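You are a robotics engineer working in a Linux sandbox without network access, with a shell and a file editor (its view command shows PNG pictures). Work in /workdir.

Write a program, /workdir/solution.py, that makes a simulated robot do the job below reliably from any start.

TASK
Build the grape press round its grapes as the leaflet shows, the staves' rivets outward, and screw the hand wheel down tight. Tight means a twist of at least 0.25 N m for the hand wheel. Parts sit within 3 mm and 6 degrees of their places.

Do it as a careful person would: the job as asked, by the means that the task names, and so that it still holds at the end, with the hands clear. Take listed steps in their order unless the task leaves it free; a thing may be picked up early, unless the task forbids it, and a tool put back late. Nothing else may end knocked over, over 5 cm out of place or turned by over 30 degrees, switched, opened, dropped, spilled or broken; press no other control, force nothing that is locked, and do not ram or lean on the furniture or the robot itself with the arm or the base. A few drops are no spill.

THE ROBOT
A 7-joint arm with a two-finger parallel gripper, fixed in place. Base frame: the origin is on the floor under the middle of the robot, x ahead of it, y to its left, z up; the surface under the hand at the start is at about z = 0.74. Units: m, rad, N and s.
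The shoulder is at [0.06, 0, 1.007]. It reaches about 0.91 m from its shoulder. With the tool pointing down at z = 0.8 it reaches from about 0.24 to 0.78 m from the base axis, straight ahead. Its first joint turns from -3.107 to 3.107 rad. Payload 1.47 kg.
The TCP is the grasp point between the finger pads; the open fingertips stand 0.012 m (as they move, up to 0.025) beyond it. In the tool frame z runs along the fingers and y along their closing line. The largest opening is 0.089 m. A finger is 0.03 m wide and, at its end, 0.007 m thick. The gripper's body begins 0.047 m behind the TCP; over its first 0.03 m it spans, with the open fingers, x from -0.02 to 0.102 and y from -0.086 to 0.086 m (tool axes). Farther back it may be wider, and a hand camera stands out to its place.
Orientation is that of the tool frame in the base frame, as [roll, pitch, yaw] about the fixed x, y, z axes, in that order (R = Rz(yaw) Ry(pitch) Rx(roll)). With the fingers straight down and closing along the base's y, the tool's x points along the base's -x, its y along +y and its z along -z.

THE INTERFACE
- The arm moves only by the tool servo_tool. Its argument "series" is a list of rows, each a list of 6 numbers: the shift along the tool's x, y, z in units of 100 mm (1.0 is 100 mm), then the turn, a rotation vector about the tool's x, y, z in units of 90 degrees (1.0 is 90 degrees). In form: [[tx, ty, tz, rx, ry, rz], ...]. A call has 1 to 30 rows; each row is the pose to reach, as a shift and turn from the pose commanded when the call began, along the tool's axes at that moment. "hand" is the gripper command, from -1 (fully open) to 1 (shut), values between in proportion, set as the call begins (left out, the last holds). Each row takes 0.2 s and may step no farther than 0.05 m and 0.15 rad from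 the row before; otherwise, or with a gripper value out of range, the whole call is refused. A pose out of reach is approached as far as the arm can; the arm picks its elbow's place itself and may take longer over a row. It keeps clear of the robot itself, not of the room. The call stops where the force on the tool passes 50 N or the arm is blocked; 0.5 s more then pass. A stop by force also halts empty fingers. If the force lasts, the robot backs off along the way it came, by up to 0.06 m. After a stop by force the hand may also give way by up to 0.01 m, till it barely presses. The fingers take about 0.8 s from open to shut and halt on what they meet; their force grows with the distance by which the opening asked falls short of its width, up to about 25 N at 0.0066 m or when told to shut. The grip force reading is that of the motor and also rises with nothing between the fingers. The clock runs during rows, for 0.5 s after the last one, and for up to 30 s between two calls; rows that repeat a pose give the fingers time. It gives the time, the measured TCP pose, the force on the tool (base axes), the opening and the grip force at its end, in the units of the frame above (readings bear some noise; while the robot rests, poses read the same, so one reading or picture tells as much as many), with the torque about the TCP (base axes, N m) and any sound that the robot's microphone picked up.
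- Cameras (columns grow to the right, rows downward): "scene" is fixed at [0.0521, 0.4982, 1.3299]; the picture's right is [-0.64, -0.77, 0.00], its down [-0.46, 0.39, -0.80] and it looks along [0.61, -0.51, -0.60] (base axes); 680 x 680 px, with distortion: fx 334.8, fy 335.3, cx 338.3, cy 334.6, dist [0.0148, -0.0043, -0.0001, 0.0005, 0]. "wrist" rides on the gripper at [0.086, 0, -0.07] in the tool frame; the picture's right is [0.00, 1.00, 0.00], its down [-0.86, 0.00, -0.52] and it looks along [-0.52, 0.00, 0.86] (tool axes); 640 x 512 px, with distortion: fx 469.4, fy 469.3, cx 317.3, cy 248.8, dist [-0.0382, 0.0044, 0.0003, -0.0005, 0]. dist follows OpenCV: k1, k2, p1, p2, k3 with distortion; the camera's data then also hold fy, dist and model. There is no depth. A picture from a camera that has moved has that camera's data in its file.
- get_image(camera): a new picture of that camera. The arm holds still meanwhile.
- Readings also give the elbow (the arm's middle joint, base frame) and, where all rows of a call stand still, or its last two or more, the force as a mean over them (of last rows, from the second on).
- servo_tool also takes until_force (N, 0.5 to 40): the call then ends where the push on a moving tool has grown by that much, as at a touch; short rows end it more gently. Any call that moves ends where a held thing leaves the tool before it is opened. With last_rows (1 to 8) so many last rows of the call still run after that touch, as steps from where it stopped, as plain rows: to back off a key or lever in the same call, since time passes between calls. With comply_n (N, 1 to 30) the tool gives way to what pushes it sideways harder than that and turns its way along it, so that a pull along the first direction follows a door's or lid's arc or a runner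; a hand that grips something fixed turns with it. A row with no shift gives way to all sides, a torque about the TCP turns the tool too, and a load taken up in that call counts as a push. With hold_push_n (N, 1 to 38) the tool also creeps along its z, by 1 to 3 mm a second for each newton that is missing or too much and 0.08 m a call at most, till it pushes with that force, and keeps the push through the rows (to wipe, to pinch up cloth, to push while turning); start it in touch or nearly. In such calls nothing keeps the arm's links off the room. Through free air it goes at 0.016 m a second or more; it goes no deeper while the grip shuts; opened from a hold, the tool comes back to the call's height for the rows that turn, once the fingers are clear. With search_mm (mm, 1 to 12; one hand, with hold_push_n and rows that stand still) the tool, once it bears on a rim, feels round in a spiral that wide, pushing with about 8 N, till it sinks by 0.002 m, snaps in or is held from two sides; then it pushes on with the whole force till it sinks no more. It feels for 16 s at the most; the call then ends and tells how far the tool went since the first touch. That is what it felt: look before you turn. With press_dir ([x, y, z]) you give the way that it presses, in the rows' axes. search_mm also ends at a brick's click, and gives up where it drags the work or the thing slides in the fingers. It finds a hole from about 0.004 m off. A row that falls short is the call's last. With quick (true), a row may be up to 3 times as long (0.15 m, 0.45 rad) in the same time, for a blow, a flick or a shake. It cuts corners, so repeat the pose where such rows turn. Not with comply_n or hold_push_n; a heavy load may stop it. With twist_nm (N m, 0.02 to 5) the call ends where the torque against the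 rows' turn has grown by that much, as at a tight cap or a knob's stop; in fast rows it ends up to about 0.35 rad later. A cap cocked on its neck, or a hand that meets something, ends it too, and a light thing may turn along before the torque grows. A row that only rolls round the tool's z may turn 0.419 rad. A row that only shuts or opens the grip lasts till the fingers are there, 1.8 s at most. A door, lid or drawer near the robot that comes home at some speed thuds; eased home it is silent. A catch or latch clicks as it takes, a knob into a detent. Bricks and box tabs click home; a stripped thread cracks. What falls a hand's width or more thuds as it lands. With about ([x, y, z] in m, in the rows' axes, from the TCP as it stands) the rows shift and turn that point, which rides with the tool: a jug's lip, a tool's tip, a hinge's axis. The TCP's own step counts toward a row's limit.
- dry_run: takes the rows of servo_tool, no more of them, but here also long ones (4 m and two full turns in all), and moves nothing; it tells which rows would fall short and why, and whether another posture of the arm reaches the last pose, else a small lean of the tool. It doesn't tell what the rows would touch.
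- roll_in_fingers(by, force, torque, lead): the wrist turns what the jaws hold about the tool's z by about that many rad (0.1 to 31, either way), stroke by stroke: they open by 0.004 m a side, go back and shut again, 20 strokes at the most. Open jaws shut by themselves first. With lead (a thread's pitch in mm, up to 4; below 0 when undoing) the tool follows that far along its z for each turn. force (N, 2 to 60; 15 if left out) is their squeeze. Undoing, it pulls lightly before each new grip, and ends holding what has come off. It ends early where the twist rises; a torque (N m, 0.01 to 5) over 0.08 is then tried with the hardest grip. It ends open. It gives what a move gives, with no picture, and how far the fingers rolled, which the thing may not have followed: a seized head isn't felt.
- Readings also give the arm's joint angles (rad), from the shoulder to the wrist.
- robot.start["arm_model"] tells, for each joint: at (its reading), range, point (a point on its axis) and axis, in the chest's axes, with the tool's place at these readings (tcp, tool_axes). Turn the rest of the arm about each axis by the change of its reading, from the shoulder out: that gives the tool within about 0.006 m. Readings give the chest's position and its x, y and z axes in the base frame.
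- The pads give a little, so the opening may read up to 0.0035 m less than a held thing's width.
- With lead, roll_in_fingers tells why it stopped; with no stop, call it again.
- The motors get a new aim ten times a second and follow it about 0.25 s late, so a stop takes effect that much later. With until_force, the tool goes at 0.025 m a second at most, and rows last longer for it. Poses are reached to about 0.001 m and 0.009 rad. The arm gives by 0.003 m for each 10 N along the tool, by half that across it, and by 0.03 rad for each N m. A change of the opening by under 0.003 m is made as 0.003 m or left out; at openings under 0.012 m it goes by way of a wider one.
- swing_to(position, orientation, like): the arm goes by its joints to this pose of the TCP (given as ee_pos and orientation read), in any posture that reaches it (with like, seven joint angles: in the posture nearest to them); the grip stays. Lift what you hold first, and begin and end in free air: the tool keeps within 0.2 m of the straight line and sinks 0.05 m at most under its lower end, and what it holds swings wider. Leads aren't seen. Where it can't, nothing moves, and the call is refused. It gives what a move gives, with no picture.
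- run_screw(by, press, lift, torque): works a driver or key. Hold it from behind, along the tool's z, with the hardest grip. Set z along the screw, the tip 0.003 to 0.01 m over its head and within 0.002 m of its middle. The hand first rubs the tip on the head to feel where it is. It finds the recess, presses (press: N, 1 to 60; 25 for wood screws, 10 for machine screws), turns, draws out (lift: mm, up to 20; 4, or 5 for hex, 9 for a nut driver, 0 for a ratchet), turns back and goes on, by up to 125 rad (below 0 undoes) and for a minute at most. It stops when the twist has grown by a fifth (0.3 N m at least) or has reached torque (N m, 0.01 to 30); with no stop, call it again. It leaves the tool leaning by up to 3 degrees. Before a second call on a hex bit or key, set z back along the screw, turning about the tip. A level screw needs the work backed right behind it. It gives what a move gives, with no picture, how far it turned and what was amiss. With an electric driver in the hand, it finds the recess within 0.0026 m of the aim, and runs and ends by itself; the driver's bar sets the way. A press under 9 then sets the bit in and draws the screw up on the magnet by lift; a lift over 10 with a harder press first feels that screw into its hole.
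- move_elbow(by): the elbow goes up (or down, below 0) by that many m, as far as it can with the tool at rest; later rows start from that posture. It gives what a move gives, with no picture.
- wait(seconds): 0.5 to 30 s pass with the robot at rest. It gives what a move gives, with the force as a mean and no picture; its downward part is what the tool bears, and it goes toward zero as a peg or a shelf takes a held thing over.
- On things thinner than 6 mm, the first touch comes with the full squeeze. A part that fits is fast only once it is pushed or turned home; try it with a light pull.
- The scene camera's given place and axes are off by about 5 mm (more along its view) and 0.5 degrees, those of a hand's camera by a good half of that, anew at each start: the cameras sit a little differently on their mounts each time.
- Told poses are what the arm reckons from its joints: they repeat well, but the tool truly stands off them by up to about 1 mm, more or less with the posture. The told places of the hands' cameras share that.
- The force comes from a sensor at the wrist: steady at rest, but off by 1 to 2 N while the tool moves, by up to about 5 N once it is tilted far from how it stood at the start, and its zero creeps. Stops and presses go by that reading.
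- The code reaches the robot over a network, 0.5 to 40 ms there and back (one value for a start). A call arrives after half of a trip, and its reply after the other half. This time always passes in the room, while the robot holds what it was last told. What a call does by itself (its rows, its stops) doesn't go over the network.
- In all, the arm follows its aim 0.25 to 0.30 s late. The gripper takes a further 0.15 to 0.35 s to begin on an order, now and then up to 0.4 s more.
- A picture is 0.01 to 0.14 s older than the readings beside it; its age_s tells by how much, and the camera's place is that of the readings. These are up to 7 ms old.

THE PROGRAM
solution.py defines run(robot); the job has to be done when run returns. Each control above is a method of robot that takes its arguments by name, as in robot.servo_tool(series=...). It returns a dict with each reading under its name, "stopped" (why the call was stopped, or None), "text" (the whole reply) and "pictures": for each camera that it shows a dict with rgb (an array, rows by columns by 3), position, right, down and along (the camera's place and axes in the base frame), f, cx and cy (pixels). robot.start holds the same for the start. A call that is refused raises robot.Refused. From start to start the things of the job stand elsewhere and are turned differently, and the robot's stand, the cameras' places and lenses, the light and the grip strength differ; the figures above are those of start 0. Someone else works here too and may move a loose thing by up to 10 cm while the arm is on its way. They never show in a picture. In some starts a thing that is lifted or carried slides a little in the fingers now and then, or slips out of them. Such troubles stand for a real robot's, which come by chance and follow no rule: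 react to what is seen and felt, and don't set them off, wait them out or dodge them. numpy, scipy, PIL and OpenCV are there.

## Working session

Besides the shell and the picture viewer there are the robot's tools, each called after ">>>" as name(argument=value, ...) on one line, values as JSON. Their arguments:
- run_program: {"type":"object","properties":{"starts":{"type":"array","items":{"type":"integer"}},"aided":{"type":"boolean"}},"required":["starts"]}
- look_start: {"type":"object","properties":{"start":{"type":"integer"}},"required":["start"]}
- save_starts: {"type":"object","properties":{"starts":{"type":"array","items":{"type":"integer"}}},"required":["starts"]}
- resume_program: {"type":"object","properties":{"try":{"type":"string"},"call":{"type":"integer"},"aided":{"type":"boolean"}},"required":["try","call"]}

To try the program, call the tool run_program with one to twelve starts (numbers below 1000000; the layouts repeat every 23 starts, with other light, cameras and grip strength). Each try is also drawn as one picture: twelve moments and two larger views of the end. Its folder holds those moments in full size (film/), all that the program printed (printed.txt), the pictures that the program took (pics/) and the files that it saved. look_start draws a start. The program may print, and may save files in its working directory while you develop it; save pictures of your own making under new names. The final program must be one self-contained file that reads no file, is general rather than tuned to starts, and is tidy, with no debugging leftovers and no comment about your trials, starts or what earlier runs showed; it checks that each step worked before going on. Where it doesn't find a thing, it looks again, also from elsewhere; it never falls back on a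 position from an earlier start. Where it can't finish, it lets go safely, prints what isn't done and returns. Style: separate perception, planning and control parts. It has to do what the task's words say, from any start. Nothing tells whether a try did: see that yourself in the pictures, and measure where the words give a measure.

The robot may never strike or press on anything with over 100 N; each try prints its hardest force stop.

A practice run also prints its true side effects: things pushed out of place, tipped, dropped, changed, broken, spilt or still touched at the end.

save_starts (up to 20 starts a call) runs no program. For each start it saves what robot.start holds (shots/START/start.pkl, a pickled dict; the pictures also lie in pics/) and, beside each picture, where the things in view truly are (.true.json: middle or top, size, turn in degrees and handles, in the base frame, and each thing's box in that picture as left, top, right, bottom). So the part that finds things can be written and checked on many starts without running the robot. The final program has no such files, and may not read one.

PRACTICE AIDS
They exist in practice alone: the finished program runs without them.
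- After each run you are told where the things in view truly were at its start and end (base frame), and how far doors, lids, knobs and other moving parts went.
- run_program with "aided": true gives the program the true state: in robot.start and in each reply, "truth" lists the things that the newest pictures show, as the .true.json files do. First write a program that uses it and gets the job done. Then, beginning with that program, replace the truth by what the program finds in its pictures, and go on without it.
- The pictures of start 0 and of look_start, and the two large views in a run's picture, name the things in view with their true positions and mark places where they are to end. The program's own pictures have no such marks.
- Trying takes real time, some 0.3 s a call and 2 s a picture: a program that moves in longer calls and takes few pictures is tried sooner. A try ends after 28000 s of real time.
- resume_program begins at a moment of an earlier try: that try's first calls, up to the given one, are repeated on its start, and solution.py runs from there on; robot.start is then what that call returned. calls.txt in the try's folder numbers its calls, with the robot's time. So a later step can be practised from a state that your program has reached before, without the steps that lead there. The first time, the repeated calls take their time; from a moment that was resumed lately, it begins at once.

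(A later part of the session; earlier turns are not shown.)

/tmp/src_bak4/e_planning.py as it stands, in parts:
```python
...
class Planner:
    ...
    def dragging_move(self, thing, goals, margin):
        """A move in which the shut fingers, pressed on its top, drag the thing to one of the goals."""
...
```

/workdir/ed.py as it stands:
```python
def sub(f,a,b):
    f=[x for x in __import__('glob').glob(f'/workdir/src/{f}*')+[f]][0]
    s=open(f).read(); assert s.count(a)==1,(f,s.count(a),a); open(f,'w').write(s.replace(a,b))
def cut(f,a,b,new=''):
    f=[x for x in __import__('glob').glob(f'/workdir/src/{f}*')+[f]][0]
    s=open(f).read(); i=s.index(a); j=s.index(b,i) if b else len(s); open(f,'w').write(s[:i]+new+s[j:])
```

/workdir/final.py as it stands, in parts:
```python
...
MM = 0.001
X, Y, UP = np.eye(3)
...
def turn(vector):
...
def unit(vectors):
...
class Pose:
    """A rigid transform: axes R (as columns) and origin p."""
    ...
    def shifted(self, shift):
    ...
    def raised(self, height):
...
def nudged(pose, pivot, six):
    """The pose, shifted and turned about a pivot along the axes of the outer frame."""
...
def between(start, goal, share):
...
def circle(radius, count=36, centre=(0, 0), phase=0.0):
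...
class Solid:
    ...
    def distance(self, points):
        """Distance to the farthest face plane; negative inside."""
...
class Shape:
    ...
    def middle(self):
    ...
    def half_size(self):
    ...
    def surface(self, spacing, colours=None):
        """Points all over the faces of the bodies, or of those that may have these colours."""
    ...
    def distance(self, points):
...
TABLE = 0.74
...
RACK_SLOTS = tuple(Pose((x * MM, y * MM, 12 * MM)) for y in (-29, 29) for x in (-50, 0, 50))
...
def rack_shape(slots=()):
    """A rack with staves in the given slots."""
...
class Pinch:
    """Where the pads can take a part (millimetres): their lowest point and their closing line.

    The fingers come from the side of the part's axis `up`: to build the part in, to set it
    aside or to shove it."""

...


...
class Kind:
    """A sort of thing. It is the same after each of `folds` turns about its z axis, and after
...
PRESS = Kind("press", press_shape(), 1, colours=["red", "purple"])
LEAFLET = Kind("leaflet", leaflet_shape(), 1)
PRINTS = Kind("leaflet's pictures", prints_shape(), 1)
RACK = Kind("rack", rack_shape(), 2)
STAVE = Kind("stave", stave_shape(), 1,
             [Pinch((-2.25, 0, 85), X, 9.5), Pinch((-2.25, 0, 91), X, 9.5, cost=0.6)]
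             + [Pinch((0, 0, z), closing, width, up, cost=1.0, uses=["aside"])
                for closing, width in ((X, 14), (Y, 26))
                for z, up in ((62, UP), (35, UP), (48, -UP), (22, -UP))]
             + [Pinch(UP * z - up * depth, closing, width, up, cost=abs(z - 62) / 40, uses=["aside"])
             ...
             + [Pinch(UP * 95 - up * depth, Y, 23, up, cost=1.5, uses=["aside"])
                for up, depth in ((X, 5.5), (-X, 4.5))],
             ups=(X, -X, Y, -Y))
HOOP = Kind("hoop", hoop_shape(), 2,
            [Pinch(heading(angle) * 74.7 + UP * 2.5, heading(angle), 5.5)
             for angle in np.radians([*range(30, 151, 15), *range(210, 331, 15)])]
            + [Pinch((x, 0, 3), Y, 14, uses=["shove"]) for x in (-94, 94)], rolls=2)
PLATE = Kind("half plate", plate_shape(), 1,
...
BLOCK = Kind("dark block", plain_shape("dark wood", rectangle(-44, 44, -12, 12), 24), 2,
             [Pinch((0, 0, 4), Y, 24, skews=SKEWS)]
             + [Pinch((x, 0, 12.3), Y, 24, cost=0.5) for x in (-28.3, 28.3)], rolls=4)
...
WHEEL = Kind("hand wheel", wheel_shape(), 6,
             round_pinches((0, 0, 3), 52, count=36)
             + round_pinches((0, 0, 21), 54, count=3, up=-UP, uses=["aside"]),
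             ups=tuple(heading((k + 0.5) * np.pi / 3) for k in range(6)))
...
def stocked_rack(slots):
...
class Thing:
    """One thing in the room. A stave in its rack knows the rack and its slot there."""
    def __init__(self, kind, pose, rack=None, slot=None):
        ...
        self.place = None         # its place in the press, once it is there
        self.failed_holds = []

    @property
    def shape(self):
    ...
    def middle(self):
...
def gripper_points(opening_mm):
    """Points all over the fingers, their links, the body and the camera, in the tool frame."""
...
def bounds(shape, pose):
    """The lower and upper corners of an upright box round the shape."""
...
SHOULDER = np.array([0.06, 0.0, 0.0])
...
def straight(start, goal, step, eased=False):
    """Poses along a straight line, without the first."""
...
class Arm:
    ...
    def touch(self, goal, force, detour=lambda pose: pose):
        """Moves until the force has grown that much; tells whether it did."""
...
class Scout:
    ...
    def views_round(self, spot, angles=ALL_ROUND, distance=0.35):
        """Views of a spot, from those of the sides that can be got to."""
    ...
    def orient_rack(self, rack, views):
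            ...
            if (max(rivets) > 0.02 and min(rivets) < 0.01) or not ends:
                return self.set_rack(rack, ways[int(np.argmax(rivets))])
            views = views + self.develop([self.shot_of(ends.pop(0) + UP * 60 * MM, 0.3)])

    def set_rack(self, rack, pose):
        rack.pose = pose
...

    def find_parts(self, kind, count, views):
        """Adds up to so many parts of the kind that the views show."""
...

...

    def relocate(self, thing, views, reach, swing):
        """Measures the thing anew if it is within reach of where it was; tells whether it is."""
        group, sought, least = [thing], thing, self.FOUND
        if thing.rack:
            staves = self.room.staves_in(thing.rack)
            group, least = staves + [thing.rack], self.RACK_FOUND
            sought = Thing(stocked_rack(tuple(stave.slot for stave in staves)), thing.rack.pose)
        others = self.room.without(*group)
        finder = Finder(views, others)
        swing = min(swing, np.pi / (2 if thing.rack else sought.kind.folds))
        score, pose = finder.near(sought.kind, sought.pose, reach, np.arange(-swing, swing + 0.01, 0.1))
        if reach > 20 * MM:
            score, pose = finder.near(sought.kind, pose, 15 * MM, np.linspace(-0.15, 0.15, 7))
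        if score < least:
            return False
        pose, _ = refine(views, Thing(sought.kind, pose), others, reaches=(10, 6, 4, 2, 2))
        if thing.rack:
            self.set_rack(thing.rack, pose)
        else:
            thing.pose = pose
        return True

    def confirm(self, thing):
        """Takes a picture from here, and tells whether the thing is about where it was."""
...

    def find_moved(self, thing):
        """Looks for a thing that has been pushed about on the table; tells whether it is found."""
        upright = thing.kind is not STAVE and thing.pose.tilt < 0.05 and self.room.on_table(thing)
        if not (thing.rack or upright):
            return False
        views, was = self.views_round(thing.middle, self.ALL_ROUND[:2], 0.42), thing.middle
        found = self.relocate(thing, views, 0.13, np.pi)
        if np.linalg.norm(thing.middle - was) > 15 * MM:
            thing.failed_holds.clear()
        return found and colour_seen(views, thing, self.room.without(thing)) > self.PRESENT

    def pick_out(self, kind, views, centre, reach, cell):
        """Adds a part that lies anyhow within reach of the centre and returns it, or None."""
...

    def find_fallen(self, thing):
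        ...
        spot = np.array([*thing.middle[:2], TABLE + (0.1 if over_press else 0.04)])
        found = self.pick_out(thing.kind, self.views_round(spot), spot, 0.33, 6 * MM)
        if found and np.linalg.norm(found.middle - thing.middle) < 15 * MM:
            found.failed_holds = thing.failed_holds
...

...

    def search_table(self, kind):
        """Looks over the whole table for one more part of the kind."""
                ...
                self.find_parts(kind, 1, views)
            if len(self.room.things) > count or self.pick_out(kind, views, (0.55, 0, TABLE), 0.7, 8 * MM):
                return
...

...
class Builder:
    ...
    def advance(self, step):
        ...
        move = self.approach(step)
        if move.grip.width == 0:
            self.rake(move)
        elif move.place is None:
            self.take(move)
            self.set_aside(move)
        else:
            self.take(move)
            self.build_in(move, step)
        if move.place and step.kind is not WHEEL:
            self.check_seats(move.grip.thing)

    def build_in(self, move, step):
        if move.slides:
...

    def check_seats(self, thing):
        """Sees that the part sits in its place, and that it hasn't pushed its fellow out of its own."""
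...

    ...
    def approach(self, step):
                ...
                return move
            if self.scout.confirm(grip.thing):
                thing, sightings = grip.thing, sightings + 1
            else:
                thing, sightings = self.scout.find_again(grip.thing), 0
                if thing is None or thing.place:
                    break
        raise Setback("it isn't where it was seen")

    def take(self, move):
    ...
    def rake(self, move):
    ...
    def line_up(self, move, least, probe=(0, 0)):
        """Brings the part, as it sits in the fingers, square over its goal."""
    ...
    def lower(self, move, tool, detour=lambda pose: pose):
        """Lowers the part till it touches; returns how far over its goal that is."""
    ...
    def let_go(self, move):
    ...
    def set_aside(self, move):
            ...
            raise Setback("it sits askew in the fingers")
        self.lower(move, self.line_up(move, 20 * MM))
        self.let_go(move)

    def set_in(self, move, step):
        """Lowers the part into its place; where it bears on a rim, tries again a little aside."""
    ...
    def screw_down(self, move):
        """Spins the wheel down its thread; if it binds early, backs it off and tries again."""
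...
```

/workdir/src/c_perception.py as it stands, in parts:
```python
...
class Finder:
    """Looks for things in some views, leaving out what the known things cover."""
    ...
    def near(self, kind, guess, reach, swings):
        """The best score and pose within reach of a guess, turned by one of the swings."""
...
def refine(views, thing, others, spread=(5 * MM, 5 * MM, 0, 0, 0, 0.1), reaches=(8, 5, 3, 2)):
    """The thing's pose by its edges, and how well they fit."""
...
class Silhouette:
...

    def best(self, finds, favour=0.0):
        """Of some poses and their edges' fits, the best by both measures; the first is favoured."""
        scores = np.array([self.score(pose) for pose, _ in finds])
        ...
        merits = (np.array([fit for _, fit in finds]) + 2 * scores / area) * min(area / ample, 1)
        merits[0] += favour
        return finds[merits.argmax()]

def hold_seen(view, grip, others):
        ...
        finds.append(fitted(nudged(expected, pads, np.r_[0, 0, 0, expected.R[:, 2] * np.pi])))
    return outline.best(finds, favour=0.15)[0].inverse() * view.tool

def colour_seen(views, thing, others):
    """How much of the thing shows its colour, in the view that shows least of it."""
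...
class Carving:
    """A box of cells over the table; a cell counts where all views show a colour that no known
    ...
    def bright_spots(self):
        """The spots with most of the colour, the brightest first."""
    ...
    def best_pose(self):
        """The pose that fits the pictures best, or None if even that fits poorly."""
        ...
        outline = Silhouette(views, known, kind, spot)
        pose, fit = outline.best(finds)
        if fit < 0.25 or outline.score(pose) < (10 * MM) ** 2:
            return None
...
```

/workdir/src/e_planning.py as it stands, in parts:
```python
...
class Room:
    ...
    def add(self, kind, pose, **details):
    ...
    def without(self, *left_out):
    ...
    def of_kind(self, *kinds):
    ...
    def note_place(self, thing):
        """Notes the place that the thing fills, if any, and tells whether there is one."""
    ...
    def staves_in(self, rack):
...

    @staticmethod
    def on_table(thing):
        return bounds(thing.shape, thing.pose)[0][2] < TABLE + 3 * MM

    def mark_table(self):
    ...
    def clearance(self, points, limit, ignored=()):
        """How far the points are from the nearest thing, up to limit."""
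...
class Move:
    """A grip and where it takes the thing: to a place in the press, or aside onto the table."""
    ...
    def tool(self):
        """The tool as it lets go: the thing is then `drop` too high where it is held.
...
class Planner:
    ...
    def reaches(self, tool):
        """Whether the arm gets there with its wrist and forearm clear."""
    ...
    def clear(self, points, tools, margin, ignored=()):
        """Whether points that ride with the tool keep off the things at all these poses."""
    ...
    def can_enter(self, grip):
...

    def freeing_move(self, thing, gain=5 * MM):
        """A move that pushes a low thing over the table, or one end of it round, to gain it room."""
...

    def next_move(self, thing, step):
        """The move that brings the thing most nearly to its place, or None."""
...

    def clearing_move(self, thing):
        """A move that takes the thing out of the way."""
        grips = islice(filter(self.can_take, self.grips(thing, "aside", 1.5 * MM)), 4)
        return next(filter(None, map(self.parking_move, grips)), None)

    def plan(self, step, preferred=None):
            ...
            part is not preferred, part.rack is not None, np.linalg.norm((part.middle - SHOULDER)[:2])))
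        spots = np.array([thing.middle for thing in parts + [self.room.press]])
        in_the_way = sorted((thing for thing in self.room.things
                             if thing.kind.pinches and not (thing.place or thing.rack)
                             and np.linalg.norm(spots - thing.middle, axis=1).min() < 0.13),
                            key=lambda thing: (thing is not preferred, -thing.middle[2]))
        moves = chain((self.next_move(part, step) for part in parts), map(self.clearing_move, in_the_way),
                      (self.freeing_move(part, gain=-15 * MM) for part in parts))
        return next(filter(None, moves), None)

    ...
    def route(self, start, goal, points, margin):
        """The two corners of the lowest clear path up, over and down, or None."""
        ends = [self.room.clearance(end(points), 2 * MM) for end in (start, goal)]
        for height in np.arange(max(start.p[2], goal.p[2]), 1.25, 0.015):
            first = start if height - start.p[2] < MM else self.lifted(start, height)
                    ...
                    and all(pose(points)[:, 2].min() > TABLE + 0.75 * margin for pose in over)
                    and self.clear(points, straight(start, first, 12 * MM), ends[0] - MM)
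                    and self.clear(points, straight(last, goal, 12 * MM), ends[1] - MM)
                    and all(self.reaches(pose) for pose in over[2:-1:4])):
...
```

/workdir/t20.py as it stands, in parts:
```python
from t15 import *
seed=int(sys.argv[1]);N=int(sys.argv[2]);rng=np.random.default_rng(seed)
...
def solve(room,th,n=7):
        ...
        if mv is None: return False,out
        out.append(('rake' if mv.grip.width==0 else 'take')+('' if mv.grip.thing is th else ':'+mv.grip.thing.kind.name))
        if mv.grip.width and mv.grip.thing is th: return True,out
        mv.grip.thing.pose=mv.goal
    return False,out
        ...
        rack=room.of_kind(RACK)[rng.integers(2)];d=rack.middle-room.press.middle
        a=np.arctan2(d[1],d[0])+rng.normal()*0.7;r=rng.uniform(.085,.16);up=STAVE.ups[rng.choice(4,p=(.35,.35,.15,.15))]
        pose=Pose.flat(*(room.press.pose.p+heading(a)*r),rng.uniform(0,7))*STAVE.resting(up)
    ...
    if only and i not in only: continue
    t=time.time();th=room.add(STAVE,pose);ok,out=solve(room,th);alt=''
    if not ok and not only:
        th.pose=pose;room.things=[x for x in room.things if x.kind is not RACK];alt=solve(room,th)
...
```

```bash
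cd /workdir && python3 - <<'EOF'
from ed import *
# route
sub('e_','''        ends = [self.room.clearance(end(points), 2 * MM) for end in (start, goal)]
''','''        cramped = [2 * self.room.clearance(end(points), 2 * MM) - 3 * MM for end in (start, goal)]
''')
sub('e_',"12 * MM), ends[0] - MM)","12 * MM), cramped[0])")
sub('e_',"12 * MM), ends[1] - MM)","12 * MM), cramped[1])")
# favours
sub('c_','''    def best(self, finds, favour=0.0):
        """Of some poses and their edges' fits, the best by both measures; the first is favoured."""''','''    def best(self, finds, favours):
        """Of some poses and their edges' fits, the best by both measures and by its favour."""''')
sub('c_','''        merits[0] += favour
        return finds[merits.argmax()]''','''        return finds[np.argmax(merits + favours)]''')
sub('c_',"outline.best(finds, favour=0.15)[0]","outline.best(finds, 0.15 * (np.arange(len(finds)) == 0))[0]")
sub('c_','''        pose, fit = outline.best(finds)
''','''        pose, fit = outline.best(finds, [0.25 * (pose.R[2, 2] > -0.8) for pose, _ in finds])
''')
# scout
cut('g_','    def relocate(self','    def confirm(self','''    def relocate(self, thing, views, reach, swing):
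        """Measures the thing anew if it is within reach of where it was; tells whether it is."""
        whole = thing.rack or thing
        staves = self.room.staves_in(whole)
        kind = stocked_rack(tuple(stave.slot for stave in staves)) if staves else whole.kind
        others = self.room.without(whole, *staves)
        finder, swing = Finder(views, others), min(swing, np.pi / whole.kind.folds)
        score, pose = finder.near(kind, whole.pose, reach, np.arange(-swing, swing + 0.01, 0.1))
        if reach > 20 * MM:
            score, pose = finder.near(kind, pose, 15 * MM, np.linspace(-0.15, 0.15, 7))
        if score < (self.RACK_FOUND if whole.kind is RACK else self.FOUND):
            return False
        self.room.set_pose(whole, refine(views, Thing(kind, pose), others, reaches=(10, 6, 4, 2, 2))[0])
        return True

    def refresh(self, views):
        """Measures anew those things on the table that don't show where they were."""
        for thing in filter(self.room.stands_free, self.room.without()):
            if colour_seen(views, thing, self.room.without(thing)) < 0.8:
                self.relocate(thing, views, 0.13, np.pi)

''')
cut('g_','    def set_rack(self','    def find_parts(self')
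sub('g_',"return self.set_rack(rack, ways","return self.room.set_pose(rack, ways")
sub('g_','''        upright = thing.kind is not STAVE and thing.pose.tilt < 0.05 and self.room.on_table(thing)
        if not (thing.rack or upright):
''','''        if not self.room.stands_free(thing.rack or thing):
''')
cut('g_','    def pick_out(self','    def search_table(self','''    def pick_out(self, thing, views, centre, reach, cell):
        """Adds a part that lies anyhow within reach of the centre; tells whether it is found."""
        kind, known = thing.kind, self.room.without()
        self.refresh(views)
        for spot in Carving(views, known, kind, centre, reach, cell).bright_spots():
            central = np.linalg.norm(spot - centre) < 90 * MM and len(views) <= len(self.ALL_ROUND)
            close = views if central else self.views_round(spot)
            self.refresh([] if central else close)
            pose = Carving(close, known, kind, spot, 2 * kind.shape.radius + 15 * MM, 3 * MM).best_pose()
            if pose and colour_seen(close, Thing(kind, pose), known) > self.PRESENT:
                self.room.things.append(thing)
                self.room.set_pose(thing, pose)
                self.room.note_place(thing)
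                return True
        return False

    def find_fallen(self, thing):
        """Looks all round for a thing that may lie anyhow; forgets it unless it is found."""
        self.room.things.remove(thing)
        thing.rack = None
        over_press = np.linalg.norm((thing.middle - self.room.press.middle)[:2]) < 0.1
        spot = np.array([*thing.middle[:2], TABLE + (0.1 if over_press else 0.04)])
        return self.pick_out(thing, self.views_round(spot), spot, 0.33, 6 * MM)

    def find_again(self, thing):
        return self.find_moved(thing) or self.find_fallen(thing)

''')
sub('g_','''        views, was = self.views_round(thing.middle, self.ALL_ROUND[:2], 0.42), thing.middle
        found = self.relocate(thing, views, 0.13, np.pi)
        if np.linalg.norm(thing.middle - was) > 15 * MM:
            thing.failed_holds.clear()
        return found and colour_seen(views, thing, self.room.without(thing)) > self.PRESENT
''','''        views = self.views_round(thing.middle, self.ALL_ROUND[:2], 0.42)
        return (self.relocate(thing, views, 0.13, np.pi)
                and colour_seen(views, thing, self.room.without(thing)) > self.PRESENT)
''')
sub('g_',"self.pick_out(kind, views, (0.55, 0, TABLE), 0.7, 8 * MM):","self.pick_out(\n                    Thing(kind, Pose()), views, (0.55, 0, TABLE), 0.7, 8 * MM):")
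sub('e_','''    @staticmethod
    def on_table(thing):
        return bounds(thing.shape, thing.pose)[0][2] < TABLE + 3 * MM
''','''    def set_pose(self, thing, pose):
        """Notes where a thing is seen, and with it the staves that it holds."""
        if np.linalg.norm(pose(thing.shape.middle) - thing.middle) > 15 * MM:
            thing.failed_holds.clear()
        thing.pose = pose
        for stave in self.staves_in(thing):
            stave.pose = pose * stave.slot

    @staticmethod
    def on_table(thing):
        return bounds(thing.shape, thing.pose)[0][2] < TABLE + 3 * MM

    def stands_free(self, thing):
        """Whether the thing stands flat on the table, where it may be pushed about."""
        return thing.kind not in (PRESS, LEAFLET, STAVE) and thing.pose.tilt < 0.05 and self.on_table(thing)
''')
# approach
sub('h_','''            if self.scout.confirm(grip.thing):
                thing, sightings = grip.thing, sightings + 1
            else:
                thing, sightings = self.scout.find_again(grip.thing), 0
                if thing is None or thing.place:
                    break
''','''            thing, was = grip.thing, grip.thing.pose
            if self.scout.confirm(thing):
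                sightings += 1
            elif self.scout.find_again(thing) and not thing.place:
                sightings = 2 if near(thing.pose, was, 4 * MM, 0.1) else 0
            else:
                break
''')
# rack nudge
sub('b_','''RACK = Kind("rack", rack_shape(), 2)''','''RACK = Kind("rack", rack_shape(), 2, [Pinch(slot.p / MM + UP * 4, X, 25, uses=["shove"]) for slot in RACK_SLOTS])''')
sub('b_','''        self.failed_holds = []
''','''        self.failed_holds = []
        self.made_way = False     # whether it has been moved out of another part's way
''')
sub('e_','''        """A move that takes the thing out of the way."""
''','''        """A move that takes the thing out of the way."""
        if thing.kind is RACK:
            return self.nudging_move(thing)
''')
sub('e_','''    def clearing_move(self, thing):
''','''    def nudging_move(self, rack):
        """A move that slides an empty rack a little way from the press."""
        away = unit((rack.middle - self.room.press.middle) * (1, 1, 0)) * 35 * MM
        goals = [rack.pose.shifted(turn(UP * angle) @ away) for angle in (0, 0.5, -0.5, 1, -1)]
        goals = [goal for goal in goals if self.clear(rack.shape.surface(4 * MM), [goal], 2 * MM, [rack])]
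        for grip, goal in product(self.grips(rack, "shove", 2 * MM), goals):
            move = Move(grip, goal, slides=True)
            if (not self.room.staves_in(rack) and self.can_enter(grip) and self.reaches(grip.tool)
                    and self.can_set(move)):
                return move
        return None

    def clearing_move(self, thing):
''')
cut('e_','        spots = np.array([thing.middle for thing in parts + [self.room.press]])','        moves = chain(','''        spots = np.array([thing.middle for thing in parts + [self.room.press]])
        in_the_way = sorted((thing for thing in self.room.things
                             if thing.kind.pinches and not (thing.place or thing.rack or thing.made_way)
                             and np.linalg.norm(spots - thing.middle, axis=1).min() < 0.13),
                            key=lambda thing: (thing is not preferred, -thing.middle[2]))
''')
cut('h_','        if move.grip.width == 0:\n','        if move.place and step','''        if move.grip.width == 0:
            self.rake(move)
        else:
            self.take(move)
            self.deliver(move, step)
        move.grip.thing.made_way = move.grip.thing.kind is not step.kind
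''')
cut('h_','    def build_in(self','    def check_seats','''    def deliver(self, move, step):
        if move.slides:
            self.arm.touch(move.tool.raised(move.grip.tool.p[2] - move.tool.p[2]), 3 * self.TOUCH)
        elif move.place:
            self.set_in(move, step)
        else:
            self.set_aside(move)
        if move.place and step.kind is WHEEL:
            self.screw_down(move)
        else:
            self.let_go(move)

''')
sub('h_','''        self.lower(move, self.line_up(move, 20 * MM))
        self.let_go(move)
''','''        self.lower(move, self.line_up(move, 20 * MM))
''')
sub('h_','''                self.set_aside(move)
        with''','''                self.set_aside(move)
                self.let_go(move)
        with''')
EOF
sed -i 's/r=rng.uniform(.085,.16)/r=rng.uniform(.100,.135)/; s/        mv.grip.thing.pose=mv.goal/        mv.grip.thing.pose=mv.goal;mv.grip.thing.made_way=mv.grip.thing is not th/; s/if not ok and not only:/if 0:/; s/n=7/n=5/' t20.py
(OMP_NUM_THREADS=1 timeout 560 python3 t20.py 1 60 > v/mc1.txt 2>&1 &) ; OMP_NUM_THREADS=1 timeout 560 python3 t20.py 2 60 > v/mc2.txt 2>&1; sleep 3; cat v/mc1.txt v/mc2.txt | grep -c .; cat v/mc1.txt v/mc2.txt | grep -v "True \['take'\]"
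```

```text
89
1 0 91 r114 a-92 rel-77 [-1, 0, 0] True ['rake', 'rake', 'take:rack', 'take']  16s
1 1 90 r125 a-38 rel-31 [-1, 0, 0] False ['rake', 'rake', 'rake']  28s
1 2 93 r104 a-60 rel12 [-1, 0, 0] False ['rake', 'rake', 'rake', 'rake', 'rake']  18s
1 3 89 r117 a76 rel-73 [1, 0, 0] True ['take:rack', 'rake', 'rake', 'take']  7s
1 5 86 r115 a-92 rel-78 [-1, 0, 0] True ['rake', 'take']  3s
1 6 91 r106 a96 rel32 [-1, 0, 0] False ['rake', 'take:rack', 'rake', 'rake', 'rake']  26s
1 7 86 r119 a-31 rel71 [1, 0, 0] True ['rake', 'rake', 'take']  6s
1 8 94 r103 a62 rel64 [1, 0, 0] False ['take:rack', 'rake', 'rake', 'rake', 'rake']  60s
1 9 88 r113 a83 rel-1 [1, 0, 0] True ['take:rack', 'take']  7s
1 11 93 r127 a15 rel-16 [1, 0, 0] True ['rake', 'take']  3s
1 12 91 r104 a-40 rel86 [1, 0, 0] False ['take:rack', 'rake', 'rake', 'rake', 'rake']  58s
1 13 87 r107 a-89 rel-43 [-1, 0, 0] False ['take:rack', 'rake', 'rake', 'rake', 'rake']  29s
1 14 92 r105 a65 rel-7 [-1, 0, 0] False ['rake', 'rake', 'rake', 'rake', 'rake']  24s
1 15 87 r104 a-69 rel-74 [-1, 0, 0] False ['take:rack', 'rake', 'rake', 'rake', 'rake']  60s
1 18 91 r101 a-53 rel80 [1, 0, 0] False ['take:rack', 'rake', 'rake', 'rake', 'rake']  65s
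1 19 90 r113 a-104 rel-7 [-1, 0, 0] True ['take:half plate', 'take:rack', 'rake', 'take']  20s
1 20 95 r102 a-94 rel-31 [1, 0, 0] False ['rake', 'rake', 'rake', 'rake', 'rake']  30s
1 21 93 r107 a76 rel-58 [1, 0, 0] False ['take:rack', 'rake', 'rake', 'rake', 'rake']  25s
1 22 90 r123 a94 rel83 [1, 0, 0] True ['rake', 'take']  3s
1 23 88 r107 a99 rel56 [-1, 0, 0] True ['rake', 'take']  5s
1 25 93 r123 a53 rel-64 [-1, 0, 0] True ['rake', 'take']  3s
1 26 87 r125 a-77 rel67 [-1, 0, 0] True ['take:rack', 'take']  7s
1 27 92 r127 a56 rel89 [1, 0, 0] True ['rake', 'rake', 'take']  8s
1 29 90 r103 a-58 rel61 [-1, 0, 0] False ['take:rack', 'rake', 'rake', 'rake', 'rake']  18s
2 1 94 r115 a54 rel-64 [-1, 0, 0] False ['take:rack', 'rake', 'rake', 'rake', 'rake']  17s
2 2 92 r129 a79 rel-49 [-1, 0, 0] False ['rake', 'rake', 'rake', 'rake', 'rake']  16s
2 3 91 r101 a-57 rel68 [1, 0, 0] False ['take:rack', 'rake', 'rake', 'rake', 'rake']  47s
2 5 87 r113 a78 rel-75 [-1, 0, 0] True ['rake', 'take']  2s
2 7 88 r119 a26 rel17 [1, 0, 0] True ['rake', 'take']  3s
2 9 86 r105 a-50 rel-82 [-1, 0, 0] False ['rake', 'rake', 'rake', 'take:rack', 'rake']  52s
2 10 95 r126 a-77 rel-86 [0, -1, 0] True ['rake', 'take']  2s
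2 13 89 r117 a191 rel20 [1, 0, 0] True ['rake', 'take:half plate', 'rake', 'take']  11s
2 14 86 r110 a-151 rel79 [-1, 0, 0] True ['rake', 'take']  3s
2 16 94 r111 a56 rel78 [0, -1, 0] False ['take:rack', 'rake', 'rake', 'rake', 'rake']  29s
2 20 89 r131 a53 rel-16 [1, 0, 0] False ['rake', 'take:rack', 'rake', 'rake', 'rake']  17s
2 21 94 r126 a-65 rel70 [-1, 0, 0] True ['take:rack', 'take']  4s
2 22 95 r122 a-47 rel89 [-1, 0, 0] True ['rake', 'take']  3s
2 23 89 r120 a37 rel-16 [1, 0, 0] False ['rake', 'rake', 'rake', 'rake', 'rake']  18s
2 25 88 r103 a47 rel-74 [1, 0, 0] False ['take:rack', 'rake']  30s
2 26 96 r106 a36 rel-86 [0, 1, 0] False []  7s
2 27 90 r131 a-15 rel29 [-1, 0, 0] True ['rake', 'take']  4s
2 30 95 r104 a-90 rel-5 [1, 0, 0] False ['rake', 'rake', 'rake', 'rake', 'rake']  26s
2 32 90 r105 a-45 rel46 [1, 0, 0] True ['take:rack', 'rake', 'rake', 'rake', 'take']  12s
2 35 95 r116 a88 rel86 [0, -1, 0] True ['rake', 'take']  5s
2 36 92 r129 a31 rel-11 [-1, 0, 0] False ['rake', 'rake', 'rake', 'rake', 'rake']  16s
2 37 92 r128 a28 rel-8 [-1, 0, 0] False ['rake', 'rake', 'rake', 'rake', 'rake']  18s
2 38 94 r111 a74 rel30 [-1, 0, 0] True ['take:rack', 'rake', 'take']  12s
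2 39 94 r110 a162 rel85 [1, 0, 0] False ['take:washer', 'rake', 'rake', 'take:half plate', 'rake']  37s
2 40 88 r118 a-170 rel-21 [1, 0, 0] False ['rake', 'rake']  35s
2 42 96 r108 a-30 rel17 [-1, 0, 0] False ['rake', 'take:rack', 'rake', 'rake', 'rake']  20s
2 46 95 r101 a-84 rel-27 [1, 0, 0] False ['rake', 'rake', 'rake', 'rake', 'rake']  22s
2 47 95 r112 a51 rel-48 [-1, 0, 0] False ['take:rack', 'rake', 'rake', 'rake', 'rake']  21s
2 50 94 r114 a-32 rel-87 [-1, 0, 0] True ['rake', 'take']  5s
2 51 86 r108 a-27 rel-1 [1, 0, 0] False ['rake', 'rake', 'rake', 'rake', 'rake']  25s
2 53 92 r115 a80 rel-72 [1, 0, 0] True ['rake', 'take']  3s
2 57 94 r112 a-49 rel72 [1, 0, 0] True ['rake', 'rake', 'take']  8s
```

```bash
cd /workdir && cat > top.py <<'EOF'
from t15 import *
def topview(room,extra=(),centre=None,scale=1400,size=620):
    im=np.full((size,size,3),235,np.uint8);c=room.press.middle if centre is None else centre
    def px(P): return np.column_stack([size/2-(P[:,1]-c[1])*scale,size/2-(P[:,0]-c[0])*scale])
    def dr(shape,pose,col,w=1):
        for s in shape.solids: cv2.polylines(im,[cv2.convexHull(px(pose(s.corners)).astype(np.int32))],True,col,w)
    for t in room.things: dr(t.shape,t.pose,(90,90,90))
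    for k,(shape,pose) in enumerate(extra): dr(shape,pose,[(255,0,0),(0,160,0),(0,0,255),(200,0,200),(0,170,170),(200,140,0)][k%6],2 if k==0 else 1)
    for r in (.66,.72): cv2.circle(im,tuple(px(SHOULDER[None])[0].astype(int).tolist()),int(r*scale),(180,180,255),1)
    return im
EOF
python3 - <<'EOF'
s=open('/workdir/t20.py').read()
s=s.replace('from t15 import *','from top import *\nims=[];trail=[]')
s=s.replace("        mv.grip.thing.pose=mv.goal;","        trail.append((mv.grip.thing.shape,mv.goal));mv.grip.thing.pose=mv.goal;")
s=s.replace("t=time.time();th=room.add(STAVE,pose);","t=time.time();trail[:]=[(STAVE.shape,pose)];th=room.add(STAVE,pose);")
s+="    if only: ims.append(topview(room,trail))\nif only: save('a',grid(ims,3))\n"
open('/workdir/t20.py','w').write(s)
EOF
OMP_NUM_THREADS=1 timeout 560 python3 t20.py 2 60 36 23 20 2 1 46
```

```text
2 1 94 r115 a54 rel-64 [-1, 0, 0] False ['take:rack', 'rake', 'rake', 'rake', 'rake']  18s
2 2 92 r129 a79 rel-49 [-1, 0, 0] False ['rake', 'rake', 'rake', 'rake', 'rake']  17s
2 20 89 r131 a53 rel-16 [1, 0, 0] False ['rake', 'take:rack', 'rake', 'rake', 'rake']  20s
2 23 89 r120 a37 rel-16 [1, 0, 0] False ['rake', 'rake', 'rake', 'rake', 'rake']  23s
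2 36 92 r129 a31 rel-11 [-1, 0, 0] False ['rake', 'rake', 'rake', 'rake', 'rake']  16s
2 46 95 r101 a-84 rel-27 [1, 0, 0] False ['rake', 'rake', 'rake', 'rake', 'rake']  20s
```

View /workdir/v/a.png

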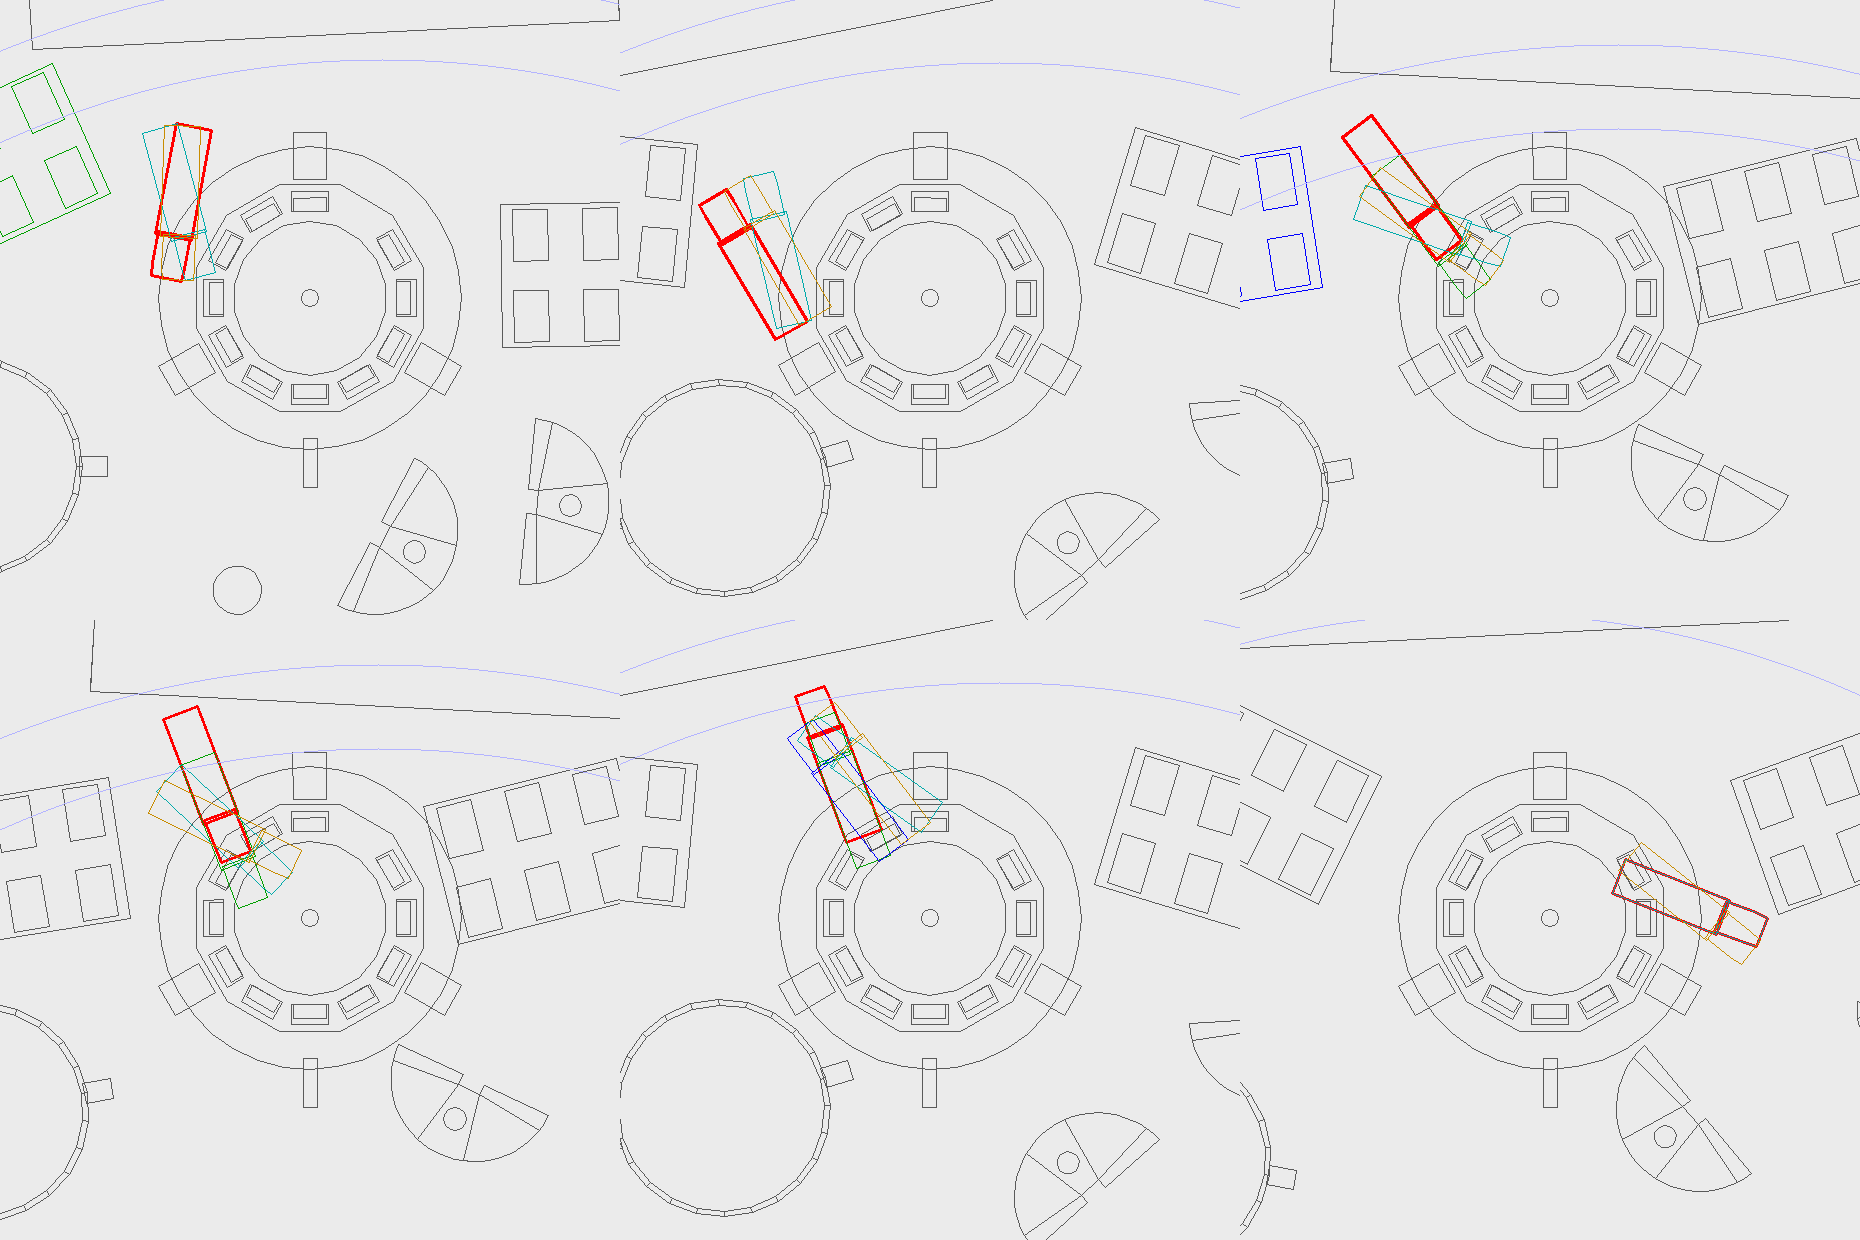

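```bash
cd /workdir && python3 - <<'EOF'
from ed import *
sub('b_','''                for up, depth in ((X, 5.5), (-X, 4.5))],
''','''                for up, depth in ((X, 5.5), (-X, 4.5))]
             + [Pinch(UP * z - up * 5.5, Y, width, up, uses=["drag"])
                for z, width in ((8, 26), (-7, 26), (102, 23), (115, 22)) for up in (X, -X)]
             + [Pinch(UP * z - X * x - up * 5, X, width, up, uses=["drag"])
                for z, x, width in ((8, 0, 14), (-7, 0, 14), (106, 2.25, 9.5)) for up in (Y, -Y)],
''')
sub('b_','''[Pinch(slot.p / MM + UP * 4, X, 25, uses=["shove"]) for slot in RACK_SLOTS])''','''
            [Pinch(slot.p / MM + UP * 4, X, 25, uses=["drag"]) for slot in RACK_SLOTS])''')
sub('b_','rack_shape(), 2, \n','rack_shape(), 2,\n')
sub('b_','''    The fingers come from the side of the part's axis `up`: to build the part in, to set it
    aside or to shove it."""''','''    The fingers come from the side of the part's axis `up`: to build the part in, to set it
    aside, to shove it home or to drag it over the table."""''')
cut('e_','    def freeing_move(self','    def next_move(self','''    def dragging_move(self, thing, goals):
        """A move that pinches the thing and drags it to the first of the goals that it can."""
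        grips = list(islice((grip for grip in self.grips(thing, "drag", 1.5 * MM)
                             if self.can_enter(grip) and self.reaches(grip.tool)), 6))
        for goal, grip in product(goals, grips):
            move = Move(grip, goal, slides=True)
            way = straight(grip.tool, move.tool, 10 * MM)
            if self.clear(gripper_points(round(grip.width / MM)), way, MM, [thing]) and self.can_set(move):
                return move
        return None

    def can_slide(self, thing, goal):
        """Whether nothing is in the way as the thing slides to the goal, and it stays on the table."""
        way = [between(thing.pose, goal, share) for share in (0.3, 0.65, 1)]
        return (self.room.table.distance(goal(thing.shape.middle))[0] < -40 * MM
                and self.clear(thing.shape.core, way, -2 * MM, [thing]))

    def freeing_move(self, thing):
        """A move that drags or pushes a low thing over the table, to gain it room."""
        def worth(pose):
            rooms = [self.room.clearance(spot + np.outer([0, 0.035, 0.1], UP), 0.12, [thing])
                     - max(abs(np.linalg.norm((spot - SHOULDER)[:2]) - 0.52), 0.13) / 2 for spot in pose(ends)]
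            return max(rooms) + min(rooms) / 2

        def gainful(pushes):
            return [(point, goal) for point, goal in sorted(pushes, key=lambda push: -worth(push[1]))
                    if worth(goal) > worth(thing.pose) + 3 * MM and self.can_slide(thing, goal)]

        shape = thing.shape
        if bounds(shape, thing.pose)[1][2] > TABLE + 40 * MM or not self.room.on_table(thing):
            return None
        ends = shape.middle + np.outer([0.8, -0.8], shape.half_size * (shape.half_size == shape.half_size.max()))
        square = thing.pose.R[:, np.argmin(np.abs(thing.pose.R[2]))]
        shifts = [[(shape.middle, thing.pose.shifted(turn(UP * k * np.pi / 6) @ square * length * MM))
                   for length in (70, 35, 20)] for k in range(12)]
        swings = [(end, nudged(thing.pose, thing.middle, np.r_[0, 0, 0, UP * angle]))
                  for end, angle in product(ends, (0.45, -0.45, 0.3, -0.3))]
        pushes = sum(shifts[::3], swings) if thing.kind in (STAVE, BLOCK) else sum(shifts, [])
        moves = (self.raking_move(thing, point, goal, 3 * MM) for point, goal in gainful(pushes))
        return (self.dragging_move(thing, [goal for _, goal in gainful(sum(shifts, []))])
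                or next(filter(None, moves), None))

''')
cut('e_','    def nudging_move(self','    def clearing_move(self','''    def nudging_move(self, rack):
        """A move that drags an empty rack a little way from the press."""
        away = unit((rack.middle - self.room.press.middle) * (1, 1, 0)) * 35 * MM
        goals = [rack.pose.shifted(turn(UP * angle) @ away) for angle in (0, 0.5, -0.5, 1, -1)]
        return self.dragging_move(rack, [goal for goal in goals if self.clear(
            rack.shape.surface(4 * MM), [goal], 2 * MM, [rack] + self.room.of_kind() )])

''')
sub('e_',''' [rack] + self.room.of_kind() )])''',''' [rack])])''')
sub('e_','''            return self.nudging_move(thing)
''','''            return None if self.room.staves_in(thing) else self.nudging_move(thing)
''')
sub('e_','''        moves = chain((self.next_move(part, step) for part in parts), map(self.clearing_move, in_the_way),
                      (self.freeing_move(part, gain=-15 * MM) for part in parts))
''','''        moves = chain((self.next_move(part, step) for part in parts), map(self.clearing_move, in_the_way))
''')
s=open('t20.py').read()
s=s.replace("'rake' if mv.grip.width==0 else 'take'","'rake' if mv.grip.width==0 else 'drag' if mv.slides else 'take'").replace("if mv.grip.width and mv.grip.thing is th","if not mv.slides and mv.grip.thing is th")
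open('t20.py','w').write(s)
EOF
(OMP_NUM_THREADS=1 timeout 560 python3 t20.py 1 60 > v/mc1.txt 2>&1 &) ; OMP_NUM_THREADS=1 timeout 560 python3 t20.py 2 60 > v/mc2.txt 2>&1; sleep 3; cat v/mc1.txt v/mc2.txt | grep -c .; cat v/mc1.txt v/mc2.txt | grep -c True;  cat v/mc1.txt v/mc2.txt | grep -v "True"
```

```text
120
101
1 2 93 r104 a-60 rel12 [-1, 0, 0] False []  4s
1 12 91 r104 a-40 rel86 [1, 0, 0] False ['drag:rack']  14s
1 14 92 r105 a65 rel-7 [-1, 0, 0] False ['drag']  7s
1 18 91 r101 a-53 rel80 [1, 0, 0] False ['drag:rack']  13s
1 21 93 r107 a76 rel-58 [1, 0, 0] False ['drag']  5s
1 29 90 r103 a-58 rel61 [-1, 0, 0] False ['drag:rack', 'drag']  8s
1 49 89 r112 a79 rel-66 [-1, 0, 0] False ['drag:rack', 'drag']  10s
1 51 89 r103 a61 rel-38 [1, 0, 0] False ['drag:rack', 'drag']  8s
2 2 92 r129 a79 rel-49 [-1, 0, 0] False ['rake', 'drag', 'drag']  13s
2 3 91 r101 a-57 rel68 [1, 0, 0] False ['drag:rack']  11s
2 9 86 r105 a-50 rel-82 [-1, 0, 0] False []  6s
2 20 89 r131 a53 rel-16 [1, 0, 0] False ['drag', 'drag', 'rake']  12s
2 23 89 r120 a37 rel-16 [1, 0, 0] False ['rake', 'rake']  10s
2 25 88 r103 a47 rel-74 [1, 0, 0] False ['drag:rack']  14s
2 26 96 r106 a36 rel-86 [0, 1, 0] False []  4s
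2 36 92 r129 a31 rel-11 [-1, 0, 0] False ['rake', 'drag']  8s
2 37 92 r128 a28 rel-8 [-1, 0, 0] False ['rake', 'drag']  8s
2 39 94 r110 a162 rel85 [1, 0, 0] False ['take:washer']  17s
2 51 86 r108 a-27 rel-1 [1, 0, 0] False ['rake']  7s
```

```bash
cd /workdir && OMP_NUM_THREADS=1 timeout 560 python3 t20.py 2 60 2 20 23 36 51 9
```

```text
2 2 92 r129 a79 rel-49 [-1, 0, 0] False ['rake', 'drag', 'drag']  12s
2 9 86 r105 a-50 rel-82 [-1, 0, 0] False []  6s
2 20 89 r131 a53 rel-16 [1, 0, 0] False ['drag', 'drag', 'rake']  11s
2 23 89 r120 a37 rel-16 [1, 0, 0] False ['rake', 'rake']  9s
2 36 92 r129 a31 rel-11 [-1, 0, 0] False ['rake', 'drag']  7s
2 51 86 r108 a-27 rel-1 [1, 0, 0] False ['rake']  6s
```

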